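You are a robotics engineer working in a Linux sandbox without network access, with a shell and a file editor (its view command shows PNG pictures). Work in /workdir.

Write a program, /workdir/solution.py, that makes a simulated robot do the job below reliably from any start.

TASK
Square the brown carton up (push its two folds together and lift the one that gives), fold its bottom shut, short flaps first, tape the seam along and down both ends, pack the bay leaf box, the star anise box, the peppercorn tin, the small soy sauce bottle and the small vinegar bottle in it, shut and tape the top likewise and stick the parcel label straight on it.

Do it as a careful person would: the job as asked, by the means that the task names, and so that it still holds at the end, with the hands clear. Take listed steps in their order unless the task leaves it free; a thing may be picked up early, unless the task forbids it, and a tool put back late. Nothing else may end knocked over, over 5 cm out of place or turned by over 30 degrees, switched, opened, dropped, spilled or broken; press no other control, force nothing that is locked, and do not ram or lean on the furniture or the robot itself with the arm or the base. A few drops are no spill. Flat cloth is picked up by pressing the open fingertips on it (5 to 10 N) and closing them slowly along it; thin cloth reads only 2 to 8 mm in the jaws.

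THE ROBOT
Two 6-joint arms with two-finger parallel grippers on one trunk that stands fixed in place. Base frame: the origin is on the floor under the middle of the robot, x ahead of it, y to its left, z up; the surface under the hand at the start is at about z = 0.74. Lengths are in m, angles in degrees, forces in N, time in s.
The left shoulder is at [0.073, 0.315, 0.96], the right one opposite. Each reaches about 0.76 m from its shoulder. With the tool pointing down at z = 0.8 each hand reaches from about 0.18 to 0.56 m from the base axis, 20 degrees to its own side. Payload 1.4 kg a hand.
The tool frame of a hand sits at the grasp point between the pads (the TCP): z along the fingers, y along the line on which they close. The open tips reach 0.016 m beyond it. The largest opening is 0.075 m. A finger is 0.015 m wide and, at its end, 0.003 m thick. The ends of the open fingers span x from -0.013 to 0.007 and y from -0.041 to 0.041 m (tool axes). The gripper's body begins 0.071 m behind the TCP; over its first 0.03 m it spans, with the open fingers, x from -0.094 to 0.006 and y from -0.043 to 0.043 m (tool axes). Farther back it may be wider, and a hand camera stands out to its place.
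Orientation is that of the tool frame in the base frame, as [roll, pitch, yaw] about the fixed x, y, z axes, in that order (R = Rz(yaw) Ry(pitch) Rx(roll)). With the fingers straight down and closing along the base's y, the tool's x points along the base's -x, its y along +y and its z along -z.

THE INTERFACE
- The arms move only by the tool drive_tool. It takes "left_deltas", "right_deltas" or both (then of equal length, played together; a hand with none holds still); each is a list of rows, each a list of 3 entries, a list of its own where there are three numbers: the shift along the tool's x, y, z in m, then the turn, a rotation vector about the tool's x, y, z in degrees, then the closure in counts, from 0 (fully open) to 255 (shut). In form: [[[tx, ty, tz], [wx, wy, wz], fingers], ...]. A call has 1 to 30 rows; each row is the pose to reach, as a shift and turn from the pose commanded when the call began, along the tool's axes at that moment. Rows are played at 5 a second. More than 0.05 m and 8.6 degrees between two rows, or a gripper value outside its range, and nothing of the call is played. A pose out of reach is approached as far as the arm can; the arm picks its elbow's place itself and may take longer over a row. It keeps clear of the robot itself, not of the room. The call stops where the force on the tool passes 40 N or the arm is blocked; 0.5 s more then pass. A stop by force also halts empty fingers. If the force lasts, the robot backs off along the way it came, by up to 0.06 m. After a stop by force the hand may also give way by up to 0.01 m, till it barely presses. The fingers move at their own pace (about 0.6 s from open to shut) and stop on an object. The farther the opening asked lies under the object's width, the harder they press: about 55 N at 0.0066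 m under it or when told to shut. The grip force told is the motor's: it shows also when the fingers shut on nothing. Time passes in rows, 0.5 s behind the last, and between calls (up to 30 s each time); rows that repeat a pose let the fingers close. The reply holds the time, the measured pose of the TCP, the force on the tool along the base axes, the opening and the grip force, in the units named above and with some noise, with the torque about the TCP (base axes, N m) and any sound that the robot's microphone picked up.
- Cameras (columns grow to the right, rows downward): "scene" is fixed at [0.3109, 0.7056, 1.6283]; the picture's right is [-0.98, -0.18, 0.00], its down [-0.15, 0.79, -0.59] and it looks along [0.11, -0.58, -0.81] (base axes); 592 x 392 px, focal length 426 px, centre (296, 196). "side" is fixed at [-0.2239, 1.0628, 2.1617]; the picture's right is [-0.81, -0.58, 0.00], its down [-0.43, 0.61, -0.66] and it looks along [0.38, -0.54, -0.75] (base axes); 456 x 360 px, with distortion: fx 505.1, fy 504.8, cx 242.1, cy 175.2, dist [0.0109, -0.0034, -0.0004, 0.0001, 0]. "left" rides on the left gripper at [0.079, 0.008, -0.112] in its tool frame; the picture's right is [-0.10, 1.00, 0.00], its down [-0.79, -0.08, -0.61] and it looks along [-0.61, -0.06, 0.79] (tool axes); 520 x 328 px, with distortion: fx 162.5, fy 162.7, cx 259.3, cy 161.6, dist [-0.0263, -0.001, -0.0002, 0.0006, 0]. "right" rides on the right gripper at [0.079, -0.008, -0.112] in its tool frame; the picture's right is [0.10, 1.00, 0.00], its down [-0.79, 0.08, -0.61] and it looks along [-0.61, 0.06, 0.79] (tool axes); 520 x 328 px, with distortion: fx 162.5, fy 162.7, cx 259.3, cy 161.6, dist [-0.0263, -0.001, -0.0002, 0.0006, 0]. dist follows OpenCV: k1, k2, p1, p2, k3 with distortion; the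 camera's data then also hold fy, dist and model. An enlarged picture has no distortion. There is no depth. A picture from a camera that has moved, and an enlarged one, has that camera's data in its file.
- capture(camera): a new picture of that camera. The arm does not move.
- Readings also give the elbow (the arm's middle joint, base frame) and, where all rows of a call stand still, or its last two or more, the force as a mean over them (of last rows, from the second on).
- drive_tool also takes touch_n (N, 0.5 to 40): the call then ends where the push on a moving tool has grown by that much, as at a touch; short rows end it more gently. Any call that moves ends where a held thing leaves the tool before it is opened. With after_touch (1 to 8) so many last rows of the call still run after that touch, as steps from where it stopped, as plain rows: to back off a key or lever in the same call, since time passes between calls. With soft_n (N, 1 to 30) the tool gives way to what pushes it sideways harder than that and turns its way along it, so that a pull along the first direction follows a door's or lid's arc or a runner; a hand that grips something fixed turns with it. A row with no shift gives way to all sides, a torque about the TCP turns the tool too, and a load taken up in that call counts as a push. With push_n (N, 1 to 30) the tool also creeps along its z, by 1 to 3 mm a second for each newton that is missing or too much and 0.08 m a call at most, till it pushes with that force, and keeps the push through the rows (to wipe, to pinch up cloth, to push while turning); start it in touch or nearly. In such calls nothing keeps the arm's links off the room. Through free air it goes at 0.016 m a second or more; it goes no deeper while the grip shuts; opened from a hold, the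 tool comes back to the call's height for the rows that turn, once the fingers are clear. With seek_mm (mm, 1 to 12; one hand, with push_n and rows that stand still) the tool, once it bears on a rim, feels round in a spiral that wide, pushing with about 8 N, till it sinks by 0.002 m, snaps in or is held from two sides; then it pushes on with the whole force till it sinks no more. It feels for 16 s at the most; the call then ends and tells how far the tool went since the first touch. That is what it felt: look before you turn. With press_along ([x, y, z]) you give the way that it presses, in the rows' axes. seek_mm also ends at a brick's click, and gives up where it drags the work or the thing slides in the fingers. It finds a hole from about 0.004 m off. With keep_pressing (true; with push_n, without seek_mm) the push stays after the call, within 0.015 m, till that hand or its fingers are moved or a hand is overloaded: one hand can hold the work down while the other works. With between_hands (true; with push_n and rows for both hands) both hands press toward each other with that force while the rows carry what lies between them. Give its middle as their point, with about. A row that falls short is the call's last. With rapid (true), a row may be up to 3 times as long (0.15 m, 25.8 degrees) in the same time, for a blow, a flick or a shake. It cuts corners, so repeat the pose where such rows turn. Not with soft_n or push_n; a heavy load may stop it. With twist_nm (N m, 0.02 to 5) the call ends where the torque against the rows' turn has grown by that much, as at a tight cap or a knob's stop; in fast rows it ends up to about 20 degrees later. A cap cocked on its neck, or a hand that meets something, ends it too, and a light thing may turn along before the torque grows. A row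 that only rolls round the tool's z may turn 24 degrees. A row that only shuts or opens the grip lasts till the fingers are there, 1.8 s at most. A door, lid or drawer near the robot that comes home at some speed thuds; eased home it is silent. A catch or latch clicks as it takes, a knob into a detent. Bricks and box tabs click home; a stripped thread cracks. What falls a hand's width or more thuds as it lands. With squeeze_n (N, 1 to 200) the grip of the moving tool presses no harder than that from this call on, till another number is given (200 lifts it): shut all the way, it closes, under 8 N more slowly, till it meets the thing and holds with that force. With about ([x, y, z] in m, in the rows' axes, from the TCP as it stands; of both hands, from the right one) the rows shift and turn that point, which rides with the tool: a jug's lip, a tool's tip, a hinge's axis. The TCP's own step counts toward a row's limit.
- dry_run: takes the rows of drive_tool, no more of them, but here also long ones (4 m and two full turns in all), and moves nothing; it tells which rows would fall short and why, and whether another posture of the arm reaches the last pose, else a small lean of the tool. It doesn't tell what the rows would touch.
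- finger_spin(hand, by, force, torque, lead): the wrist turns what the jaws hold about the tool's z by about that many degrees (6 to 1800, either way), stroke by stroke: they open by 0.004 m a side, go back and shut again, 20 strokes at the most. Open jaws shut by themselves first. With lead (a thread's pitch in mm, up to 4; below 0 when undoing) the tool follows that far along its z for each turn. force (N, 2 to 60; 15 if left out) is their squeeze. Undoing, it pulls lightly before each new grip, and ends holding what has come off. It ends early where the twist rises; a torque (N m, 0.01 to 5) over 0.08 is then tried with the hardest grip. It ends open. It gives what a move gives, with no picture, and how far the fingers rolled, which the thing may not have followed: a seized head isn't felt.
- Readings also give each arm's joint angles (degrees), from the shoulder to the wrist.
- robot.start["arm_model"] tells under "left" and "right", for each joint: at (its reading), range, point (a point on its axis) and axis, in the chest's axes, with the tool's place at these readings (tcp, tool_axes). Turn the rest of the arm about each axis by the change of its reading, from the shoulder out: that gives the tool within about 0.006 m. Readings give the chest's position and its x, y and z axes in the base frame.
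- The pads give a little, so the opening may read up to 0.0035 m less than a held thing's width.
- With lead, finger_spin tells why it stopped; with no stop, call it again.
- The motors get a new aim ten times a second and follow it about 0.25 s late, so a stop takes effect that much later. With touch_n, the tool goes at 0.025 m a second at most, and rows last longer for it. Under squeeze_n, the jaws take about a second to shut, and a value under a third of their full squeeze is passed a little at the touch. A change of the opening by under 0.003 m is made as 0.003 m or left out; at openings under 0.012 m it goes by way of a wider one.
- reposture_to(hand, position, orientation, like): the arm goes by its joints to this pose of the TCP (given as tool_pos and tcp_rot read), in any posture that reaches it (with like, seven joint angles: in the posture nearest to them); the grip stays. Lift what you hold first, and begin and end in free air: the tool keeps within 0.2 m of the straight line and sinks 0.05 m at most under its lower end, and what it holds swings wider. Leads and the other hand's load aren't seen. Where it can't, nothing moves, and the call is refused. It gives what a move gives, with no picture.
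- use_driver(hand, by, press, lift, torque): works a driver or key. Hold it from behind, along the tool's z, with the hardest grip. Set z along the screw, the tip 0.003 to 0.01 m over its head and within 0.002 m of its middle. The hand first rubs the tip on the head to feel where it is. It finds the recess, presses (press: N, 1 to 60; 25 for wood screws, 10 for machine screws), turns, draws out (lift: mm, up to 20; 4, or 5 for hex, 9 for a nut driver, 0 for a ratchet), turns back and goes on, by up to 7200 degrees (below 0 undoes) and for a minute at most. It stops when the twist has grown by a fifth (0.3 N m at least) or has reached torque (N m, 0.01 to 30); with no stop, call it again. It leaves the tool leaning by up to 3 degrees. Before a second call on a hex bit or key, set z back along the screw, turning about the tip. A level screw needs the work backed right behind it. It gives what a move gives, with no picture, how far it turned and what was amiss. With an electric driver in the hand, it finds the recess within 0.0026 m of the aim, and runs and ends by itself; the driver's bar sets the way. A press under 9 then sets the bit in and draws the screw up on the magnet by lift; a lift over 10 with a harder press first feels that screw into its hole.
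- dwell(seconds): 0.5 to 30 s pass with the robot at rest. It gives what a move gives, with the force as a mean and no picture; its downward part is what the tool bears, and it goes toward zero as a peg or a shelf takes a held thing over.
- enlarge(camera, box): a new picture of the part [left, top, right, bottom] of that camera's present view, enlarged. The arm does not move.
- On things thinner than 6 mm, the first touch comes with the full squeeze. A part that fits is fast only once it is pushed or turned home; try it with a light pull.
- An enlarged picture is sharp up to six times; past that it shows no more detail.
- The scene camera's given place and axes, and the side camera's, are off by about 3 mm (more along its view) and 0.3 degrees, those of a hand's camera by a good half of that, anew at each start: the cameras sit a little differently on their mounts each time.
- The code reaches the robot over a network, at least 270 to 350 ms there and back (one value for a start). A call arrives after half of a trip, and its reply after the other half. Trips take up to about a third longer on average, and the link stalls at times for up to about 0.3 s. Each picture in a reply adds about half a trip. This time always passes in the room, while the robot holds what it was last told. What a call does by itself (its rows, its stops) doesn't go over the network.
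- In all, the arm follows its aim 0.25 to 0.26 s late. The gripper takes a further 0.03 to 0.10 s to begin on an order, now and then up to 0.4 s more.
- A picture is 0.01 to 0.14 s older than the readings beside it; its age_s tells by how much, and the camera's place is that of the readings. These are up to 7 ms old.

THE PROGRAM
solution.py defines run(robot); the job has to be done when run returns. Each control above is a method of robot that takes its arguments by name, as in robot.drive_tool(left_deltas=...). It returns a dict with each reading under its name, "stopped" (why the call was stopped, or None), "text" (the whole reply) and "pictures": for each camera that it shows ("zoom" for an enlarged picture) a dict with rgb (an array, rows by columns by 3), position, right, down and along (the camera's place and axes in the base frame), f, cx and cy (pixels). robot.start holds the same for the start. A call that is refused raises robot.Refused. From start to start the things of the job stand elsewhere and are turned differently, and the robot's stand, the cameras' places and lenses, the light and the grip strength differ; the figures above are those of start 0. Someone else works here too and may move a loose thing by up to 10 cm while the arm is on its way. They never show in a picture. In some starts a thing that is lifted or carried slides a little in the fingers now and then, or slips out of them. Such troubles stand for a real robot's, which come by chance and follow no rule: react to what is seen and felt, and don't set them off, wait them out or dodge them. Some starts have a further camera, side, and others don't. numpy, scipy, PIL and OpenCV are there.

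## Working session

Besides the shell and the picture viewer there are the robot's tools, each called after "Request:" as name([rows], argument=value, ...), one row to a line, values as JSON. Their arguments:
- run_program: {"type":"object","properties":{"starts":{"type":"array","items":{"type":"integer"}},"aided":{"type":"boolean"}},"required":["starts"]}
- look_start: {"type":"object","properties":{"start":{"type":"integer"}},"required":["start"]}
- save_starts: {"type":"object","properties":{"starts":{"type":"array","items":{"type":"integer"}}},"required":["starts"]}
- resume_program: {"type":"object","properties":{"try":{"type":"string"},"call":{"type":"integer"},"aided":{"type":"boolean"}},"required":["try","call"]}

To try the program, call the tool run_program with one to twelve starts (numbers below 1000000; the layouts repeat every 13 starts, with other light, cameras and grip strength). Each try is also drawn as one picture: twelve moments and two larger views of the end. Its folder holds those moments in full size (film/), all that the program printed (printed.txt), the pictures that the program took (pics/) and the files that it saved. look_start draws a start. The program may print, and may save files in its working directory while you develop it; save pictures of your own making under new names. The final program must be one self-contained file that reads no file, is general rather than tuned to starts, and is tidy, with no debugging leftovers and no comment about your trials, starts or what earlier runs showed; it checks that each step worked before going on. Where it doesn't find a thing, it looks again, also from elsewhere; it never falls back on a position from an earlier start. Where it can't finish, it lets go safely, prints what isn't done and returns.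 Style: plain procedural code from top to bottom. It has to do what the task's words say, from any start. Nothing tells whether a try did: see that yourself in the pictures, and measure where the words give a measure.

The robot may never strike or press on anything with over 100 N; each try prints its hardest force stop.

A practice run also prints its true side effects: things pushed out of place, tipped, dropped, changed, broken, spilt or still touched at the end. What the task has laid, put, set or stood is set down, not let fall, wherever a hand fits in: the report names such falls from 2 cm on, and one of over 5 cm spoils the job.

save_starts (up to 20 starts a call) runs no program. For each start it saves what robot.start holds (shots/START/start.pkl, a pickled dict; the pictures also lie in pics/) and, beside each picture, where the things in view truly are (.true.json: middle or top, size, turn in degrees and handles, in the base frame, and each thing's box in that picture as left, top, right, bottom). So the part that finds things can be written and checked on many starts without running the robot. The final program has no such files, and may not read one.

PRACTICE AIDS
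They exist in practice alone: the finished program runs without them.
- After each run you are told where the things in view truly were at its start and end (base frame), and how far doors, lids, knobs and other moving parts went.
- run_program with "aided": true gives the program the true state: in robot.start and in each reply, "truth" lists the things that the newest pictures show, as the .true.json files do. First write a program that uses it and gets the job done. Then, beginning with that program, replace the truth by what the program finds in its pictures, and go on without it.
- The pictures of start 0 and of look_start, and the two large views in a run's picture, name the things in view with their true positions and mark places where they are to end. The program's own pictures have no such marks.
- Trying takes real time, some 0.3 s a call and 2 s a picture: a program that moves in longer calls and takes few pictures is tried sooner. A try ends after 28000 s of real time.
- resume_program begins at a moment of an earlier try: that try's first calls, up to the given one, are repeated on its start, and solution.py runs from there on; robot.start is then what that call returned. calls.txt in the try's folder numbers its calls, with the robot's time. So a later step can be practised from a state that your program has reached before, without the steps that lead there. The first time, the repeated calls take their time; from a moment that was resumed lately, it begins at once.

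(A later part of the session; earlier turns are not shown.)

```bash
cd /workdir; cat new/c_move.py
```

```text
# ---------------------------------------------------------------- moving

WIDE = 0.075
MOST_LAG = (0.1, 18.0)  # a tool that stays farther behind its command counts as blocked


def begin(robot):
    load_arms(robot.start)
    S.update(robot=robot, reply=robot.start, things={}, opening=dict.fromkeys(HANDS, WIDE), trim=dict.fromkeys(HANDS, NONE))
    S.update(held=dict.fromkeys(HANDS), load=dict.fromkeys(HANDS), adrift={}, other_ways=[])
    S.update(sent={hand: read_pose(hand) for hand in HANDS}, told={hand: read_pose(hand) for hand in HANDS})


def read_pose(hand):
    reply = S["reply"]
    return pose(reply[hand + "_tool_pos"], Rot.from_euler("xyz", reply[hand + "_tcp_rot"], degrees=True).as_matrix())


def truly(hand, T):
    return forward(ARM[hand], inverse(READ[hand], T))[0]


def as_read(hand, T):
    """The pose to ask for so that the tool, with the weight it bears, truly comes to T; kept within the joints' ends."""
    arm, held = READ[hand], S["held"][hand]
    if held and held["name"] == "gun":
        T = pushing(hand, T, GUN_WEIGHT * UP, np.cross(T[:3, :3] @ apply(inv(held["grip"]), GUN_MIDDLE), GUN_WEIGHT * UP))
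    q = inverse(ARM[hand], T)
    return forward(arm, np.clip(q, np.maximum(arm["low"] + 1.5, [-999, -999, 19, -999, -999, -999]), arm["high"] - 1.5))[0]


def here(hand):
    return truly(hand, read_pose(hand))


def told(hand):
    return S["told"][hand]


def tip_of(hand):
    return apply(here(hand), TIP)


def width(hand):
    return S["reply"][hand + "_grip_width"]


def tip_at(place, R, point=TIP):
    return pose(place - R @ point, R)


def hold(hand, name, grip, balls):
    """Notes that a hand has taken a thing from its place; the grip and the balls that fill the thing are in its own frame."""
    S["held"][hand], S["load"][hand] = dict(name=name, grip=grip, place=S["things"].pop(name), width=width(hand)), carried(inv(grip), balls)


def empty(hand):
    S["held"][hand] = S["load"][hand] = None


def start_afresh(hands):
    for hand in hands:
        S["sent"][hand], S["told"][hand], S["adrift"][hand] = read_pose(hand), here(hand), 0


def anchor(hand):
    """After a stop or a row that fell short the robot's command is not quite the one noted here; a move by the joints makes them one."""
    T = S["sent"][hand]
    S["adrift"].pop(hand, None)
    with contextlib.suppress(S["robot"].Refused):
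        S["reply"] = S["robot"].reposture_to(hand=hand, position=T[:3, 3].tolist(), orientation=Rot.from_matrix(T[:3, :3]).as_euler("xyz", degrees=True).tolist(),
                                             like=list(S["reply"][hand + "_joint angles"]))


def note_shortfalls(paths):
    """Adds up by how much the hands' commands have stayed behind the ends of these paths; returns the hands for which that is too much."""
    for hand, rows, by in re.findall(r"(left|right) hand out of reach.*?: row ([\d, ]+).*short by ([\d.]+) m", S["reply"]["text"]):
        rows = [int(row) for row in re.findall(r"\d+", rows)]
        S["adrift"].setdefault(hand, 0)
        if hand in paths and rows[-1] >= len(paths[hand]):
            S["adrift"][hand] += float(by) + apart(paths[hand][min(rows[0], len(paths[hand])) - 1], paths[hand][-1])[0]
    return [hand for hand in paths if S["adrift"].get(hand, 0) > 0.02]


def play(paths, **options):
    """Plays lists of tool poses, one list for each hand that moves; a stop on the way is trouble."""
    fine = {hand: [S["sent"][hand]] for hand in paths}
    for i in range(max(len(path) for path in paths.values())):
        legs = {hand: (fine[hand][-1], as_read(hand, path[min(i, len(path) - 1)])) for hand, path in paths.items()}
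        n = max(len(line(A, B, 0.045, 8.0)) for A, B in legs.values())
        for hand, (A, B) in legs.items():
            fine[hand] += [blend(A, B, (k + 1) / n) for k in range(n)]
    for first in range(1, len(fine[hand]), 30):
        rows = {}
        for hand, path in fine.items():
            closure = round(255 * (1 - S["opening"][hand] / WIDE))
            deltas = [inv(path[first - 1]) @ T for T in path[first:first + 30]]
            rows[hand + "_deltas"] = [[D[:3, 3].tolist(), rotvec(D[:3, :3]).tolist(), closure] for D in deltas]
            S["sent"][hand] = path[first:first + 30][-1]
        S["reply"] = S["robot"].drive_tool(**rows, **options)
        after_call(paths)  #dbg
        if S["reply"]["stopped"]:
            start_afresh(HANDS)
            raise Trouble(f"the arm {S['reply']['stopped']}")
        short = note_shortfalls({hand: path[first:first + 30] for hand, path in fine.items()})
        if short:
            S["told"].update({hand: truly(hand, S["sent"][hand]) for hand in paths})
            start_afresh(short)
            raise FellShort("a pose was out of reach")
    S["told"].update({hand: path[-1] for hand, path in paths.items()})


def route(hand, goals, step=0.03, turn=7.0):
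    return [T for A, B in zip([told(hand)] + list(goals), goals) for T in line(A, B, step, turn)]


def go(hand, *goals, step=0.03, turn=7.0):
    play({hand: route(hand, goals, step, turn)})


def together(goals, step=0.025, turn=7.0):
    play({hand: route(hand, way, step, turn) for hand, way in goals.items()})


def settle(hand, T, tries=2):
    """Makes up for the joints' friction until the tool rests at T."""
    for _ in range(tries):
        now, C = here(hand), told(hand)
        if np.linalg.norm(apply(T, TIP) - apply(now, TIP)) < 0.002:
            break
        go(hand, moved(C, apply(T, TIP) - apply(now, TIP)))


def jaws(hand, opening, **options):
    S["opening"][hand] = opening
    play({hand: [told(hand)] * 2}, **options)


def wait(seconds):
    S["reply"] = S["robot"].dwell(seconds=seconds)


def other_arm(hand):
    """Balls round the other arm and what it holds."""
    other = OTHER[hand]
    balls = outline(other, here(other))
    return balls if S["load"][other] is None else np.vstack([balls, carried(here(other), S["load"][other])])


def way_out(hand, T, blocks):
    """Of some straight ways that lead a hand from T out of the work, the one with the most room."""
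    ways = [line(T, moved(backed(T, back), up * UP + aside), 0.012) for back, up in ((0.07, 0), (0.05, 0.05), (0, 0.09))
            for aside in (NONE, 0.03 * X, -0.03 * X, 0.03 * Y, -0.03 * Y)]
    scores = [ease(hand, np.array(way), blocks, other_arm(hand), width(hand), S["load"][hand], 0.04, 0.0) for way in ways]
    return ways[np.argmax([score.mean() + score.min() for score in scores])]


def way_to(hand, T, blocks, opening=None):
    """A clear path for a hand; where the work is too near for one curve, it begins or ends with a straight stretch."""
    opening = S["opening"][hand] if opening is None else opening
    if hand in S["adrift"]:
        anchor(hand)
    ways = []
    for leave, arrive in ((0, 0), (1, 0), (0, 1), (1, 1)):
        head = [told(hand)] + (way_out(hand, told(hand), blocks)[1::2] if leave else [])
        tail = (way_out(hand, T, blocks)[1::2][::-1] if arrive else []) + [T]
        path, room = passage(hand, head[-1], tail[0], blocks, other_arm(hand), max(opening, width(hand)), S["load"][hand])
        for way in (head[1:], tail[:-1]):
            room = min([room, *ease(hand, np.array(way), blocks, other_arm(hand), width(hand), S["load"][hand], 0.04, 0.0)]) if way else room
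        ways.append((room, head[1:] + path + tail[1:]))
        if room > 0.25:
            break
    room, path = max(ways, key=lambda way: way[0])
    if room < 0.2: log("  travel", hand, "room", round(room, 2), len(ways))  #dbg
    S["opening"][hand], S["trim"][hand] = opening, NONE
    return path


def travel(hand, T, blocks, opening=None):
    """Takes a hand to T along a clear path; where the robot cuts that short, it plans anew from there."""
    for tries_left in (2, 1, 0):
        try:
            play({hand: way_to(hand, T, blocks, opening)})
            break
        except FellShort:
            log("  fell short", hand, mm(apart(here(hand), T)[0]))  #dbg
            if not tries_left:
                raise
    if hand in S["adrift"] or not close(here(hand), T, 0.012, 2.2):
        anchor(hand)
        log("  anchored", hand, np.round(apart(here(hand), T), 3))  #dbg


def pushing(hand, T, force=NONE, moment=NONE):
    """The pose to ask for so that the soft joints hold the tool at T while it gives this force and moment."""
    q = inverse(ARM[hand], T)
    _, points, axes = forward(ARM[hand], q)
    torque = np.cross(axes, T[:3, 3] - points) @ force + axes @ moment
    return forward(ARM[hand], q + np.degrees(torque / STIFFNESS))[0]


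def effort(T, force=NONE, moment=NONE, free=NONE, point=TIP):
    """What a hand is to do: be at T and push; along free, the work decides where its point comes to rest."""
    return T, force, moment, free, point


def servo(efforts, step=0.008):
    """One step of pushing, for one hand or both; learns from where they come to rest and returns by how much they miss."""
    goals, misses = {}, {}
    for hand, (T, force, moment, _, _) in efforts.items():
        goal = moved(pushing(hand, T, force, moment), S["trim"][hand])
        near = blend(T, here(hand), min(1, 0.015 / (apart(T, here(hand))[0] + 1e-6)))
        goals[hand] = [blend(near, goal, 1 / max(1, *np.divide(apart(near, goal), MOST_LAG)))]
    together(goals, step, 5.0)
    for hand, (T, _, _, free, point) in efforts.items():
        misses[hand] = miss = apply(here(hand), point) - apply(T, point)
        S["trim"][hand] = np.clip(S["trim"][hand] - 0.7 * (miss - free * (miss @ free)), -0.035, 0.035)
    D["misses"] = misses  #dbg
    return misses


def rest_pose(hand):
    return pose([0.27, SIDE[hand] * 0.33, 1.0], leaning(0, 22))


def rest(*hands):
    for hand in hands:
        if apart(told(hand), rest_pose(hand))[0] > 0.01:
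            travel(hand, rest_pose(hand), room())
```

```bash
cd /workdir; cat > tmp/t20.py <<'E'
import sys,glob,re,numpy as np
a,b=int(sys.argv[1]),int(sys.argv[2])
for d in sorted(glob.glob('/workdir/runs/*_start*')):
    n=int(d.split('/')[-1].split('_')[0])
    if not a<=n<=b: continue
    try: L=open(d+'/log.txt').read().split('\n')
    except: continue
    passes=[];cur=None
    for l in L:
        m=re.match(r'\s*roll \[(-?\d+) (-?\d+)\] (\d+) ([\d.]+) at \[(-?\d+) (-?\d+) (-?\d+)\]',l)
        if m:
            v=list(map(float,m.groups()))
            if v[0]==-146: cur=[[],[]]; passes.append(cur)
            if cur: cur[0].append(v)
        m=re.match(r'\s*tape \[(.*)\]',l)
        if m and cur: cur[1].append(m.group(1))
    for rows,t in passes:
        R=np.array(rows)
        if len(R)<20: print(d[14:],'short');continue
        second=R[16,3]==0
        k=20 if second else 15
        tp=np.array(t[-1].split(),int) if t else None
        print(d[14:],'wall',R[4:11,5].astype(int),'z',int(R[10,6]),'set',R[13:16,5].astype(int),R[13:16,6].astype(int),'2nd' if second else '   ','top',int(R[k+1,6]-64),'left top',int(R[k+10,6]-64), (tp[0],tp[11:15]) if t and len(tp)>=19 else '')
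E
python3 tmp/t20.py 106 109 | cut -c1-190 | sed 's/np.int64//g; s/array//g'
```

```text
107_start75 wall [-119 -118 -118 -118 -118 -119 -108] z 62 set [-92 -92 -92] [72 63 62]     top -2 left top -2 ((-99), ([18, 17, 19, 18]))
107_start75 wall [-118 -117 -116 -116 -116 -117 -111] z 57 set [-92 -90 -90] [75 63 62]     top -2 left top -3 ((17), ([18, 17, 16, 16]))
107_start76 wall [-122 -121 -122 -122 -122 -123 -124] z 52 set [ -96 -100  -97] [76 69 68]     top 4 left top 2 ((25), ([17, 17, 17, 18]))
107_start76 wall [-121 -121 -121 -120 -121 -122 -122] z 50 set [-95 -97 -97] [75 68 68]     top 4 left top 1 ((24), ([19, 18, 18, 16]))
107_start77 wall [-128 -127 -127 -127 -128 -128 -129] z 52 set [-104 -107 -106] [77 72 71]     top 7 left top 5 ((23), ([16, 18, 16, 18]))
107_start77 wall [-130 -130 -130 -130 -130 -131 -132] z 51 set [-103 -107 -107] [73 69 69]     top 5 left top 3 ((21), ([18, 18, 17, 18]))
107_start81 wall [-121 -120 -120 -120 -121 -122 -122] z 50 set [-97 -98 -97] [76 68 68]     top 4 left top 3 ((20), ([6, 6, 6, 7]))
107_start81 wall [-121 -120 -120 -120 -121 -121 -122] z 51 set [-95 -96 -97] [74 68 67]     top 4 left top 2 ((20), ([17, 17, 15, 16]))
107_start82 wall [-120 -117 -116 -116 -116 -116 -116] z 50 set [-91 -91 -92] [74 66 65]     top 2 left top 0 ((24), ([-99,  12,  12,  13]))
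107_start82 wall [-123 -111 -111 -111 -112 -113 -112] z 54 set [-92 -92 -92] [74 65 65]     top 1 left top -1 ((24), ([15, 15, 16, 16]))
107_start86 wall [-115 -114 -113 -112 -112 -113 -113] z 51 set [-92 -94 -93] [75 64 63]     top -1 left top -3 ((24), ([16, 15, 16, 18]))
107_start86 wall [-119 -118 -118 -118 -118 -119 -120] z 51 set [-94 -94 -94] [73 67 66]     top 2 left top -1 ((22), ([18, 17, 15, 15]))
107_start88 wall [-117 -115 -114 -114 -114 -114 -114] z 54 set [-92 -94 -94] [75 67 66]     top 2 left top 0 ((-99), ([17, 17, 19, 18]))
107_start88 wall [-128 -127 -127 -127 -128 -128 -121] z 57 set [-104 -102 -102] [75 62 61]     top -3 left top -3 ((-99), ([16, 14, 15, 15]))
107_start88 wall [-119 -117 -117 -117 -118 -119 -119] z 50 set [-93 -92 -92] [75 65 64]     top 0 left top -1 ((13), ([18, 17, 16, 17]))
107_start89 wall [-120 -119 -118 -118 -118 -119 -119] z 51 set [-94 -96 -96] [76 72 71]     top 7 left top 3 ((-99), ([19, 18, 19, 20]))
107_start89 wall [-134 -134 -134 -134 -134 -135 -136] z 51 set [-111 -114 -111] [76 70 69]     top 5 left top 2 ((-99), ([17, 16, 17, 18]))
107_start89 wall [-121 -120 -120 -120 -121 -122 -122] z 50 set [ -95 -100 -100] [75 73 73]     top 9 left top 4 ((13), ([18, 18, 17, 16]))
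107_start90 wall [-121 -121 -121 -121 -121 -122 -122] z 52 set [-97 -97 -98] [75 66 66]     top 2 left top 1 ((25), ([18, 18, 18, 18]))
107_start90 wall [-121 -120 -120 -120 -121 -121 -113] z 59 set [-94 -92 -92] [71 63 62]     top -2 left top -2 ((24), ([18, 18, 17, 17]))
107_start99 wall [-115 -112 -111 -110 -111 -111 -111] z 54 set [-94 -97 -94] [78 64 63]     top -1 left top -2 ((20), ([15, 16, 16, 16]))
107_start99 wall [-118 -116 -116 -116 -117 -117 -117] z 50 set [-92 -91 -91] [73 62 61]     top -2 left top -4 ((21), ([16, 15, 17, 17]))
108_start100 wall [-120 -120 -120 -120 -120 -121 -122] z 48 set [-97 -98 -98] [77 67 66]     top 2 left top 1 ((24), ([17, 15, 14, 15]))
108_start100 wall [-120 -101 -101 -101 -102 -103 -102] z 52 set [-92 -90 -89] [75 62 62]     top -2 left top -3 ((23), ([14, 14, 13, 14]))
108_start101 wall [-121 -120 -120 -120 -121 -121 -122] z 51 set [-97 -98 -98] [76 68 67]     top 3 left top 1 ((21), ([18, 16, 17, 16]))
108_start101 wall [-121 -109 -109 -109 -109 -110 -106] z 56 set [-92 -89 -89] [74 63 62]     top -2 left top -2 ((14), ([17, 17, 16, 16]))
108_start112 wall [-120 -118 -117 -116 -116 -116 -116] z 49 set [-94 -95 -93] [75 65 63]     top -1 left top -2 ((25), ([15, 14, 15, 16]))
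108_start112 wall [-123 -122 -122 -122 -123 -123 -124] z 49 set [-97 -97 -97] [75 64 63]     top -1 left top -3 ((24), ([18, 16, 15, 14]))
108_start91 wall [-116 -113 -113 -112 -112 -112 -113] z 51 set [-92 -97 -95] [75 69 68]     top 4 left top 2 ((24), ([6, 5, 3, 4]))
108_start91 wall [-116 -111 -109 -107 -107 -107 -107] z 50 set [-90 -91 -91] [73 65 64]     top 0 left top -1 ((24), ([11, 10, 10, 10]))
108_start91 wall [-118 -117 -108 -108 -108 -109 -110] z 52 set [-93 -94 -94] [75 66 66]     top 2 left top 0 ((24), ([13, 13, 13, 15]))
108_start92 wall [-117 -115 -114 -113 -114 -114 -114] z 52 set [-93 -97 -96] [75 72 71]     top 7 left top 3 ((24), ([5, 5, 4, 3]))
108_start92 wall [-113 -107 -106 -104 -104 -103 -104] z 52 set [-93 -92 -92] [74 63 63]     top -1 left top -1 ((23), ([ 9,  8,  9, 10]))
108_start92 wall [-119 -118 -105 -105 -106 -106 -107] z 51 set [-93 -98 -96] [75 72 71]     top 7 left top 3 ((22), ([17, 18, 18, 17]))
108_start93 wall [-120 -120 -120 -120 -120 -121 -114] z 62 set [-97 -99 -97] [75 67 66]     top 2 left top 1 ((21), ([10,  9,  8,  8]))
108_start93 wall [-120 -119 -119 -119 -120 -120 -121] z 54 set [ -94 -101 -100] [75 72 71]     top 7 left top 3 ((23), ([-99, -99, -99, -99]))
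108_start94 wall [-123 -123 -122 -122 -123 -124 -124] z 52 set [-100 -101  -99] [78 65 64]     top 0 left top 0 ((23), ([16, 16, 16, 17]))
108_start94 wall [-122 -122 -122 -122 -123 -123 -124] z 51 set [ -97 -100 -100] [74 68 68]     top 4 left top 1 ((24), ([17, 16, 16, 16]))
108_start96 wall [-116 -112 -111 -110 -110 -110 -110] z 51 set [-92 -92 -92] [75 64 63]     top 0 left top 0 ((2), ([ 0,  7, 11, 11]))
108_start96 wall [-95 -58 -58 -58 -59 -60 -57] z 57 set [-92 -95 -94] [75 66 65]     top 1 left top 2 ((22), ([-99,  15,  15,  16]))
108_start96 wall [-120 -120 -111 -111 -111 -112 -113] z 49 set [-92 -93 -93] [76 69 68]     top 5 left top 3 ((21), ([14, 14, 14, 14]))
108_start97 wall [-118 -116 -116 -115 -115 -115 -115] z 50 set [-92 -93 -93] [75 67 66]     top 2 left top 1 ((23), ([13, 13, 12, 15]))
108_start97 wall [-125 -114 -114 -114 -115 -115 -116] z 50 set [-90 -90 -91] [73 65 64]     top 1 left top -1 ((13), ([17, 16, 16, 17]))
108_start98 wall [-119 -118 -117 -117 -117 -117 -117] z 50 set [-93 -93 -94] [74 64 63]     top -2 left top -2 ((23), ([-99, -99, -99, -99]))
108_start98 wall [-125 -118 -118 -117 -118 -119 -111] z 56 set [-90 -88 -90] [73 61 60]     top -3 left top -5 ((23), ([21, 18, 19, 18]))
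109_start130 wall [-115 -112 -112 -111 -111 -111 -111] z 52 set [-92 -98 -94] [74 73 72]     top 8 left top 4 ((24), ([13, 12, 12, 12]))
109_start130 wall [-119 -118 -107 -106 -107 -108 -108] z 54 set [-92 -93 -94] [74 67 66]     top 2 left top 0 ((22), ([13, 13, 14, 15]))
109_start131 wall [-116 -111 -110 -110 -110 -110 -110] z 51 set [-93 -94 -94] [76 68 67]     top 3 left top 1 ((23), ([13, 14, 13, 15]))
109_start131 wall [-121 -106 -106 -105 -106 -106 -105] z 53 set [-93 -90 -90] [75 62 61]     top -3 left top -3 ((24), ([17, 16, 17, 16]))
109_start133 wall [-122 -121 -121 -121 -121 -122 -122] z 51 set [ -98 -100 -101] [75 70 70]     top 6 left top 2 ((24), ([15, 14, 16, 16]))
109_start133 wall [-121 -121 -121 -120 -121 -122 -122] z 50 set [-97 -97 -98] [74 68 67]     top 3 left top 0 ((23), ([17, 16, 17, 10]))
109_start134 wall [-117 -115 -114 -114 -114 -114 -114] z 55 set [-91 -91 -92] [73 61 60]     top -4 left top -2 ((24), ([13, 12, 12, 13]))
109_start134 wall [-121 -111 -111 -110 -111 -112 -112] z 51 set [-93 -93 -93] [75 65 65]     top 1 left top -1 ((24), ([17, 18, 18, 18]))
109_start135 wall [-116 -112 -112 -111 -112 -111 -112] z 51 set [-91 -93 -92] [75 64 64]     top -1 left top -1 ((24), ([12, 11, 12, 13]))
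109_start135 wall [-121 -115 -115 -114 -115 -116 -116] z 49 set [-91 -93 -92] [74 67 65]     top 2 left top 0 ((24), ([13, 15, 14, 15]))
109_start137 wall [-118 -116 -116 -116 -117 -117 -118] z 49 set [-93 -92 -93] [76 65 63]     top 0 left top -2 ((24), ([18, 17, 17, 16]))
109_start137 wall [-121 -120 -119 -119 -119 -120 -119] z 53 set [-94 -91 -91] [74 63 61]     top -2 left top -3 ((24), ([19, 19, 18, 18]))
109_start138 wall [-123 -123 -123 -123 -123 -123 -124] z 50 set [ -99 -101  -99] [77 69 69]     top 4 left top 0 ((24), ([16, 15, 17, 17]))
109_start138 wall [-122 -121 -122 -121 -122 -123 -123] z 50 set [ -98 -103 -100] [76 73 72]     top 8 left top 2 ((24), ([17, 15, 17, 16]))
109_start139 wall [-122 -121 -121 -120 -121 -122 -119] z 57 set [-97 -98 -98] [76 65 64]     top 0 left top -1 ((24), ([16, 15, 15, 14]))
109_start139 wall [-122 -109 -108 -108 -109 -110 -110] z 50 set [-92 -93 -94] [75 66 65]     top 1 left top 0 ((23), ([15, 13, 14, 14]))
109_start141 wall [-120 -120 -120 -120 -121 -121 -121] z 51 set [-95 -97 -97] [72 68 68]     top 4 left top 2 ((23), ([14, 14, 13, 13]))
109_start141 wall [-119 -119 -118 -118 -119 -119 -120] z 50 set [-94 -97 -95] [75 71 70]     top 6 left top 3 ((25), ([19, 17, 18, 16]))
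109_start142 wall [-122 -121 -120 -120 -121 -122 -122] z 52 set [ -97 -100  -99] [75 71 71]     top 7 left top 4 ((31), ([17, 17, 17, 18]))
109_start142 wall [-119 -119 -118 -118 -118 -119 -119] z 49 set [-92 -95 -94] [74 70 69]     top 5 left top 2 ((12), ([18, 18, 16, 15]))
```

```bash
cd /workdir; for s in 1001 1002 1003 1004 1005 1006 1007 1008 1009 1010; do python3 - $s <<'E'
import sys
L=[l.split() for l in open(f'/workdir/runs/110_start{sys.argv[1]}/calls.txt')]
run=0;out=[]
for l in L:
    if l[3] in('drive_tool','reposture_to','dwell'): run+=1
    else:
        if run>55: out.append(run)
        run=0
print(sys.argv[1],out,L[-1])
E
done
```

```text
1001 [71, 69, 69, 69] ['726', '1529.4', 's', 'drive_tool']
1002 [71, 71] ['914', '1812.4', 's', 'drive_tool']
1003 [71, 71] ['911', '1858.9', 's', 'drive_tool']
1004 [71, 71] ['900', '1804.8', 's', 'drive_tool']
1005 [71, 71, 69] ['1008', '2053.1', 's', 'drive_tool']
1006 [71, 71, 56] ['839', '1778.5', 's', 'drive_tool']
1007 [71, 71] ['903', '1899.9', 's', 'drive_tool']
1008 [71, 71] ['862', '1792.4', 's', 'drive_tool']
1009 [69, 71] ['932', '1886.0', 's', 'drive_tool']
1010 [71, 71] ['862', '1825.5', 's', 'drive_tool']
```

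```bash
cd /workdir; grep -n "STIFFNESS" new/*.py | head -3; grep -n "TOP\b.*=\|^HALF\|^END\|ON_FLAPS" new/f_shapes.py | head; grep -n "roll \[\|tape \[\|roof" runs/108_start96/log.txt | head -22 | cut -c1-150
```

```text
new/b_arm.py:4:STIFFNESS = np.array([80.0, 80, 80, 10, 10, 10])
new/c_move.py:199:    return forward(ARM[hand], q + np.degrees(torque / STIFFNESS))[0]
3:HALF = np.array([0.075, 0.11, 0.049])
8:ON_FLAPS, ON_SIDE, ON_BOTTOM = HALF[2] + FLAP, HALF[0] + CARD, HALF[2] + CARD
9:TOP, END, TAPE = HALF[2] + CARD, HALF[1] + CARD, 0.048
42:    return pose([*xy, TABLE + ON_FLAPS * sin(tip) + ON_SIDE * cos(tip) + lift], rot(UP, yaw) @ rot(Y, tip - 90))
75:roof [0 0 5] c=[448 -153 911] y=46 t=90 lw=90 B:l96,r90,f90,b90 T:l0
76:roll [-146 -5] 86 0 at [-3 -146 -12] trim [2 0 4]
77:roll [-134 -5] 86 0 at [1 -135 -5] trim [1 2 4]
78:roll [-126 -5] 86 2 at [-2 -122 -5] trim [2 0 4]
79:roll [-126 -5] 86 5 at [-1 -117 -7] trim [3 0 5]
80:roll [-126 -5] 86 5 at [-1 -116 -7] trim [4 0 7]
81:roll [-116 4] 86 5.0 at [0 -112 3] trim [3 0 7]
82:roll [-116 13] 86 5.0 at [-1 -111 9] trim [4 0 10]
83:roll [-116 23] 86 5.0 at [-1 -110 20] trim [5 0 12] heard: rip
84:roll [-116 32] 86 4.4 at [-2 -110 31] trim [6 0 12] heard: rip
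85:roll [-116 41] 86 3.8 at [-1 -110 42] trim [7 0 12]
86:roll [-116 50] 86 3.1 at [1 -110 51] trim [6 0 11]
87:roll [-116 80] 86 0 at [4 -118 84] trim [3 1 9]
88:roll [-104 78] 86 0 at [0 -105 83] trim [2 1 6]
89:roll [-92 74] 86 0 at [1 -92 75] trim [2 1 5]
90:roll [-92 64] 86 2.5 at [3 -92 64] trim [0 1 0] heard: snap, rip
91:roll [-92 64] 86 5 at [2 -92 63] trim [-2 1 0]
92:roll [-77 64] 82 5 at [-3 -80 64] trim [0 3 0]
93:roll [-62 64] 80 5 at [-1 -63 64] trim [1 4 0] heard: rip
94:roll [-46 64] 78 5 at [0 -46 64] trim [1 4 0] heard: rip
95:roll [-31 64] 75 5 at [0 -30 64] trim [1 3 0] heard: rip
96:roll [-15 64] 75 5 at [0 -18 64] trim [1 5 0] heard: rip
```

```bash
cd /workdir; cat dev/dev.py | head -120; cat mk.py
```

```text
# ---------------------------------------------------------------- development only
import resource, pickle, copy, os, sys, time, traceback
np.set_printoptions(precision=3, suppress=True, linewidth=220)
LOG = open("log.txt", "w"); SHOTS = []; D = dict(truth={}, fresh={}, shift=np.zeros(3), n=0, kept=[])
def mm(v): return np.round(np.asarray(v) * 1000).astype(int) if np.ndim(v) else round(v * 1000)
def log(*a):
    print(" ".join(" ".join(str(x) for x in a).split()).replace("[ ", "["), file=LOG, flush=True)
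def said(): return " ".join(l for l in S["reply"]["text"].split("\n") if not l.startswith(("left", "right", "chest", "time")))
def after_call(paths):
    s = re.sub(r"stops so far: \d+(, the hardest at \d+ N)? ?", "", said())
    if s and s not in ("heard: rip",) and "roll_to" not in [f.name for f in traceback.extract_stack()]: log("   said", S["reply"]["time_s"], s[:200])
    if "out of reach" in S["reply"]["text"]:
        log("   REACH", [l[:420] for l in S["reply"]["text"].split("\n") if "reach" in l], [(inverse(READ[h], S["sent"][h]).round(), inverse(READ[h], read_pose(h)).round()) for h in paths])
    D["rips"] = D.get("rips", 0) + s.count("rip")
def note(reply):
    D["fresh"] = {t["name"]: t for t in reply.get("truth") or []}; D["truth"].update(D["fresh"]); D["recent"] = {**D.get("recent", {}), **D["fresh"]}
def after_look(reply, picture): note(reply)
def aided(): return bool(D["truth"])
TRUE_NAMES = {"gun": "red tape gun", "label": "parcel label", "carton": "brown carton"}
def true_miss(name, T):
    t = D["truth"].get(TRUE_NAMES.get(name, name))
    if not t: return ""
    e = T[:2, 3] - t["centre"][:2]
    if name == "carton" and not S["upper"]: D["shift"] = np.r_[e, 0]
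    return f"miss {mm(e)} {wrap(yaw_of(T) - t['yaw'] - 90 * (name == 'carton')):.0f}"
def keep(tag, im):
    im = cv2.resize(np.ascontiguousarray(im[..., ::-1]), (520, 344), interpolation=cv2.INTER_AREA)
    cv2.putText(im, tag, (4, 16), cv2.FONT_HERSHEY_SIMPLEX, 0.55, (0, 255, 255), 2); SHOTS.append(im)
    k = (len(SHOTS) - 1) // 9 * 9; ims = SHOTS[k:k + 9]; n = 3 if len(ims) > 4 else 2
    ims = ims + [np.zeros_like(im)] * (-len(ims) % n)
    cv2.imwrite(f"m{k//9}.jpg", np.vstack([np.hstack(ims[i:i + n]) for i in range(0, len(ims), n)]), [1, 88])
def shot(tag, camera=None, place=None, radius=0.2):
    camera = camera or list(S["whole"])[-1]
    camera = camera if camera in HANDS or camera in S["whole"] else "scene"
    place = S["things"]["carton"][:3, 3] + 0.03 * UP if place is None else place
    picture = look(camera, place, radius); keep(tag, picture["rgb"]); return picture
def peek(camera="scene"): note(S["robot"].capture(camera=camera))
def true_carton():
    """The carton's pose from the truth, shifted into the program's own frame; its way up is what the program believes."""
    B, f = S["things"]["carton"], D["recent"]
    t = f.get("brown carton inside")
    if abs(B[2, 2]) > 0.9 and not t and "brown carton" in f:
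        t = f["brown carton"]; yaw, mine = t["yaw"] + 90, yaw_of(B)
        xy = min((np.array(t["centre"][:2]) + s * 0.0768 * rot(UP, yaw)[:2, 0] for s in (1, -1)), key=lambda p: np.linalg.norm(p - B[:2, 3]))
    elif abs(B[2, 2]) > 0.9 and t:
        xy, yaw = np.array(t["top"][:2]), t["yaw"] + 90; mine = yaw_of(B)
    elif abs(B[2, 1]) > 0.9 and "brown carton" in f:
        t = f["brown carton"]; yaw, mine = t["yaw"], yaw_of(B)
        xy = min((np.array(t["centre"][:2]) + s * 0.0768 * rot(UP, yaw)[:2, 0] for s in (1, -1)), key=lambda p: np.linalg.norm(p - B[:2, 3]))
    elif abs(B[2, 0]) > 0.9 and "brown carton" in f:
        t = f["brown carton"]; xy, yaw = np.array(t["centre"][:2]), t["yaw"] + 90; mine = math.degrees(math.atan2(-B[1, 2], -B[0, 2]))
    else: return None
    return pose([*(xy + D["shift"][:2]), B[2, 3]], rot(UP, wrap(yaw - mine, 180)) @ B[:3, :3])
def truth_line(tag=None, camera=None):
    if tag and not aided(): shot(tag, camera)
    if not (aided() and (CHATTY or tag)): return ""
    D["recent"] = {}
    shot(tag, camera) if tag else peek()
    f = D["recent"]; t = f.get("brown carton inside") or f.get("brown carton"); s = ""
    if t: s = f"c={mm(np.array((t.get('top') or t['centre'])) + D['shift'])} y={t['yaw'] + 90:.0f} t={f.get('brown carton', {}).get('tilt', '')} "
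    for n in ("left", "right", "back"):
        if f"brown carton {n} wall" in f: s += f"{n[0]}w={f[f'brown carton {n} wall']['now']:.0f} "; break
    for end in ("bottom", "top"):
        s += end[0].upper() + ":" + ",".join(f"{n[0]}{f[k]['now']:.0f}" for n in ("left", "right", "front", "back") for k in [f"brown carton {n} {end} flap"] if k in f) + " "
    return s
def record(tag, pictures):
    D["n"] += 1
    pickle.dump(dict(tag=tag, pictures=[{k: v for k, v in p.items() if k != "colours"} for p in pictures], truth=D["recent"], shift=D["shift"], true=true_carton() if aided() and S["upper"] else None, all=D["truth"],
                     S={k: S.get(k) for k in ("things", "upper", "lower", "edges", "wood")}), open(f"rec{D['n']:02d}.pkl", "wb"))
def skip(n):
    if n == 0 and RESUME:
        robot = S["robot"]; state, arm, read, d = pickle.load(open(f"/workdir/runs/{RESUME[0]}/ck{RESUME[1]}.pkl", "rb"))
        S.update(state, robot=robot); ARM.update(arm); READ.update(read); D.update(d, n=0)
    if n == 0 and not RESUME: note(S["robot"].start)
    return bool(RESUME) and n <= RESUME[1] or n > LAST
def checkpoint(n):
    wait(0.5); log(f"CHECK {n} {STEPS[n][0]} t={S['reply']['time_s']} cpu={time.process_time():.0f} {time.strftime('%H:%M')} {resource.getrusage(0).ru_maxrss >> 10}MB")
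    pickle.dump(({k: v for k, v in S.items() if k not in ("robot", "last seen in")}, ARM, READ, D), open(f"ck{n}.pkl", "wb"))
def failed(trouble, tries):
    log("FAILED", trouble, traceback.format_exc().split("\n")[-12:-2:2])
    log("  last:", [l[:260] for l in S["reply"]["text"].split("\n") if "reach" in l or "stop" in l or "joint" in l])
    if "carton" in S["things"]:
        for camera in S["whole"]: shot("failed", camera, radius=0.3)
    return tries >= GIVE_UP
GIVE_UP = 1
_load_arms = load_arms
def load_arms(start):
    if RESUME:
        state, arm, read, d = pickle.load(open(f"/workdir/runs/{RESUME[0]}/ck{RESUME[1]}.pkl", "rb")); ARM.update(arm); READ.update(read)
    else: _load_arms(start)
def true_roller(look=True):
    if look and not (aided() and CHATTY): return ""
    if look: D["recent"] = {}; peek(list(S["whole"])[-1])
    t = D["recent"].get("red tape gun"); B = true_carton()
    if not t or B is None: return ""
    G = here("right") @ inv(WORKING); c = np.array(t["centre"]); d = np.array(t["handles"][0]) - c
    R = Rot.align_vectors([unit(d), G[:3, 2]], [unit([-0.094, -0.017, 0]), [0, 0, 1]], [100, 1])[0].as_matrix()
    return f"true {mm(apply(inv(B), c + D['shift'] + R @ ROLLER))} box {mm(apply(inv(S['things']['carton']), B[:3, 3])[:2])}"

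def carton_seen(pictures, B, fits):
    before = S["things"]["carton"]; T = true_carton() if aided() else None; best = max(fits, key=lambda f: f[2])
    miss = "" if T is None else f"miss {mm(B[:2, 3] - T[:2, 3])} {rotvec(B[:3, :3] @ T[:3, :3].T)[2]:.0f}"
    log("  carton", mm(B[:2, 3]), "moved", mm(B[:2, 3] - before[:2, 3]), round(apart(before, B)[1]), f"sh={best[1]:.0f}" * bool(abs(best[1]) > 2), *D.pop("fits"), miss, "" if best[2] > 0.13 else "UNCLEAR", "" if best is fits[0] else "OTHER WAY")
    if best[2] < 0.17 or best is not fits[0] or T is not None and apart(B, T)[0] > 0.008: record(traceback.extract_stack()[-3].name, pictures)
_glance = glance
def glance(*a, **k):
    D["recent"] = {}
    return _glance(*a, **k)
def search_seen(name, pictures, T, score):
    t = D["truth"].get(TRUE_NAMES.get(name, name))
    if "feeder" in S["things"] and (score < 0.5 or t and np.linalg.norm(T[:2, 3] - t["centre"][:2] - D["shift"][:2]) > 0.01): record(name, pictures)
_open_cameras = open_cameras
def open_cameras():
    _open_cameras()
    if aided() and round(S["robot"].start["left_tool_pos"][0] * 1e4) % 2 and "side" in S["whole"]:
        del S["whole"]["side"], S["stands"]["side"]; log("  NO SIDE")
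#!/usr/bin/env python3
"""mk.py [-r try ckpt] [-l last] [-q] [extra files]  |  mk.py final"""
import sys,glob,re,py_compile
a=sys.argv[1:]; resume=None; last=99; chatty=True; extra=[]
final=a==['final']
while a and not final:
    x=a.pop(0)
    if x=='-r': resume=(glob.glob('/workdir/runs/'+a.pop(0)+'*')[0].split('/')[-1],int(a.pop(0)))
    elif x=='-l': last=int(a.pop(0))
    elif x=='-q': chatty=False
    else: extra.append(x)
src=''.join(open(f).read() for f in sorted(glob.glob('/workdir/new/[a-y]_*.py'))); run=open('/workdir/new/z_run.py').read()
if final: out=''.join(l for l in (src+run).splitlines(True) if '#dbg' not in l)
else: out=src+f'RESUME={resume!r}; LAST={last}; CHATTY={chatty}\n'+open('/workdir/dev/dev.py').read()+run+''.join(open(f).read() for f in extra)
open('/workdir/solution.py','w').write(out); py_compile.compile('/workdir/solution.py',doraise=True)
if resume:
    t=re.search(rf'CHECK {resume[1]} .* t=([\d.]+)',open(f'/workdir/runs/{resume[0]}/log.txt').read()).group(1)
    print(resume[0],[l.strip() for l in open(f'/workdir/runs/{resume[0]}/calls.txt') if abs(float(l.split()[1])-float(t))<0.11])
```

```bash
cd /workdir; cat > tmp/t21.py <<'E'
"""t21.py batch start... : per run, the pictures right after each taping pass and at the end"""
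import sys,glob,cv2,numpy as np,json
rows=[]
for s in sys.argv[2:]:
    d=f'/workdir/runs/{sys.argv[1]}_start{s}/pics/'
    fs=sorted(glob.glob(d+'*.png'),key=lambda f:int(f.split('/')[-1].split('_')[0]))
    ns=[int(f.split('/')[-1].split('_')[0]) for f in fs]
    gaps=[i for i in range(1,len(ns)) if 68<=ns[i]-ns[i-1]<=100]
    print(s,[ns[i] for i in gaps],[f.split('/')[-1][:-4] for f in fs[gaps[0]:gaps[0]+12]],[f.split('/')[-1][:-4] for f in fs[-5:]])
E
python3 tmp/t21.py 110 1002 1003 1004 1005 1006 1007 1008 1009 1010 | sed "s/'//g; s/_zoom/z/g; s/_left/l/g; s/_right/r/g"; cat runs/110_start1002/printed.txt runs/110_start1005/printed.txt runs/110_start1009/printed.txt; cat runs/110_start1002/pics/$(ls runs/110_start1002/pics | grep zoom.json | head -1)
```

```text
1002 [323, 815] [323z, 324z, 325l, 328z, 329z, 330l, 331r, 335z, 336z, 337l, 338r, 365z] [952z, 953r, 965z, 966z, 967r]
1003 [344, 801] [344z, 345z, 346l, 349z, 350z, 351l, 352r, 356z, 357z, 358l, 359r, 384z] [948z, 949r, 964z, 965z, 966r]
1004 [331, 789] [331z, 332z, 333l, 337z, 338z, 339l, 340r, 344z, 345z, 346l, 347r, 377z] [937z, 938r, 950z, 951z, 952r]
1005 [340, 794, 911] [340z, 341z, 342l, 346z, 347z, 348l, 349r, 353z, 354z, 355l, 356r, 380z] [1049z, 1050r, 1062z, 1063z, 1064r]
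1006 [319, 734] [319z, 320z, 321l, 324z, 325z, 327l, 328r, 332z, 333z, 334l, 335r, 359z] [875z, 876r, 890z, 891z, 892r]
1007 [323, 798] [323z, 324z, 325l, 328z, 329z, 330l, 331r, 336z, 337z, 338l, 339r, 363z] [940z, 941r, 954z, 955z, 956r]
1008 [344, 766] [344z, 345z, 346l, 350z, 351z, 352l, 353r, 356z, 357z, 358l, 359r, 362z] [901z, 902r, 914z, 915z, 916r]
1009 [344, 833] [344z, 345z, 346l, 347r, 349z, 350z, 351l, 352r, 356z, 357z, 358l, 359r] [970z, 971r, 985z, 986z, 987r]
1010 [319, 762] [319z, 320z, 321l, 325z, 326z, 327l, 328r, 332z, 333z, 334l, 335r, 360z] [899z, 900r, 913z, 914z, 915r]
Could not pack the goods: the arm stopped in row 2 (left hand): the arm was blocked (hand on something outside); the commanded pose is now the measured one.
The carton is packed, taped and labelled.
Could not tape its top: the tape does not lie all along the seam.
The carton is packed, taped and labelled.
Could not pack the goods: the arm stopped in row 6 (left hand): the held thing left the tool; the commanded pose is now the measured one.
The carton is packed, taped and labelled.
{"position": [0.222, -0.465, 1.7207], "right": [0.9148, -0.4039, 0.0], "down": [-0.3406, -0.7712, -0.5378], "along": [0.2172, 0.492, -0.8431], "f": 909.9, "cx": 111.3, "cy": -100.5, "age_s": 0.084}
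```

```bash
cd /workdir; cat > tmp/t21.py <<'E'
"""t21.py out batch start... : per run, the zoom pictures right after the bottom's taping and at the end"""
import sys,glob,cv2,numpy as np
rows=[]
def load(f,tag):
    im=cv2.imread(f); h,w=im.shape[:2]; c=int(h*0.6)
    im=im[int(h*.06):int(h*.94),max(0,w//2-c):w//2+c]
    im=cv2.resize(im,(330,250),interpolation=cv2.INTER_AREA).astype(np.float32)/255
    im=((im/np.percentile(im,99)).clip(0,1)**0.65*255).astype(np.uint8)
    hsv=cv2.cvtColor(im,cv2.COLOR_BGR2HSV); hsv[...,1]=np.clip(hsv[...,1]*1.3,0,255); im=cv2.cvtColor(hsv,cv2.COLOR_HSV2BGR)
    cv2.putText(im,tag,(4,16),0,0.5,(0,255,255),2); return im
for s in sys.argv[3:]:
    d=f'/workdir/runs/{sys.argv[2]}_start{s}/pics/'
    fs=sorted(glob.glob(d+'*.png'),key=lambda f:int(f.split('/')[-1].split('_')[0]))
    ns=[int(f.split('/')[-1].split('_')[0]) for f in fs]
    gaps=[i for i in range(1,len(ns)) if 68<=ns[i]-ns[i-1]<=115]
    def zooms(g):
        return [f for f in fs[g:g+11] if 'zoom' in f]
    z=zooms(gaps[0]); allz=[f for f in fs if 'zoom' in f]
    pick=[z[2],z[3],z[5],zooms(gaps[-1])[5] if len(zooms(gaps[-1]))>5 else z[0],allz[-2],allz[-1]]
    rows.append(np.hstack([load(f,s+' '+f.split('/')[-1][:-9]) for f in pick]))
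cv2.imwrite(f'/workdir/tmp/{sys.argv[1]}.jpg',np.vstack(rows),[1,90])
E
python3 tmp/t21.py mont 110 1002 1003 1004 1005 1006; python3 tmp/t21.py mont2 110 1007 1008 1009 1010
```

```text
(no output)
```

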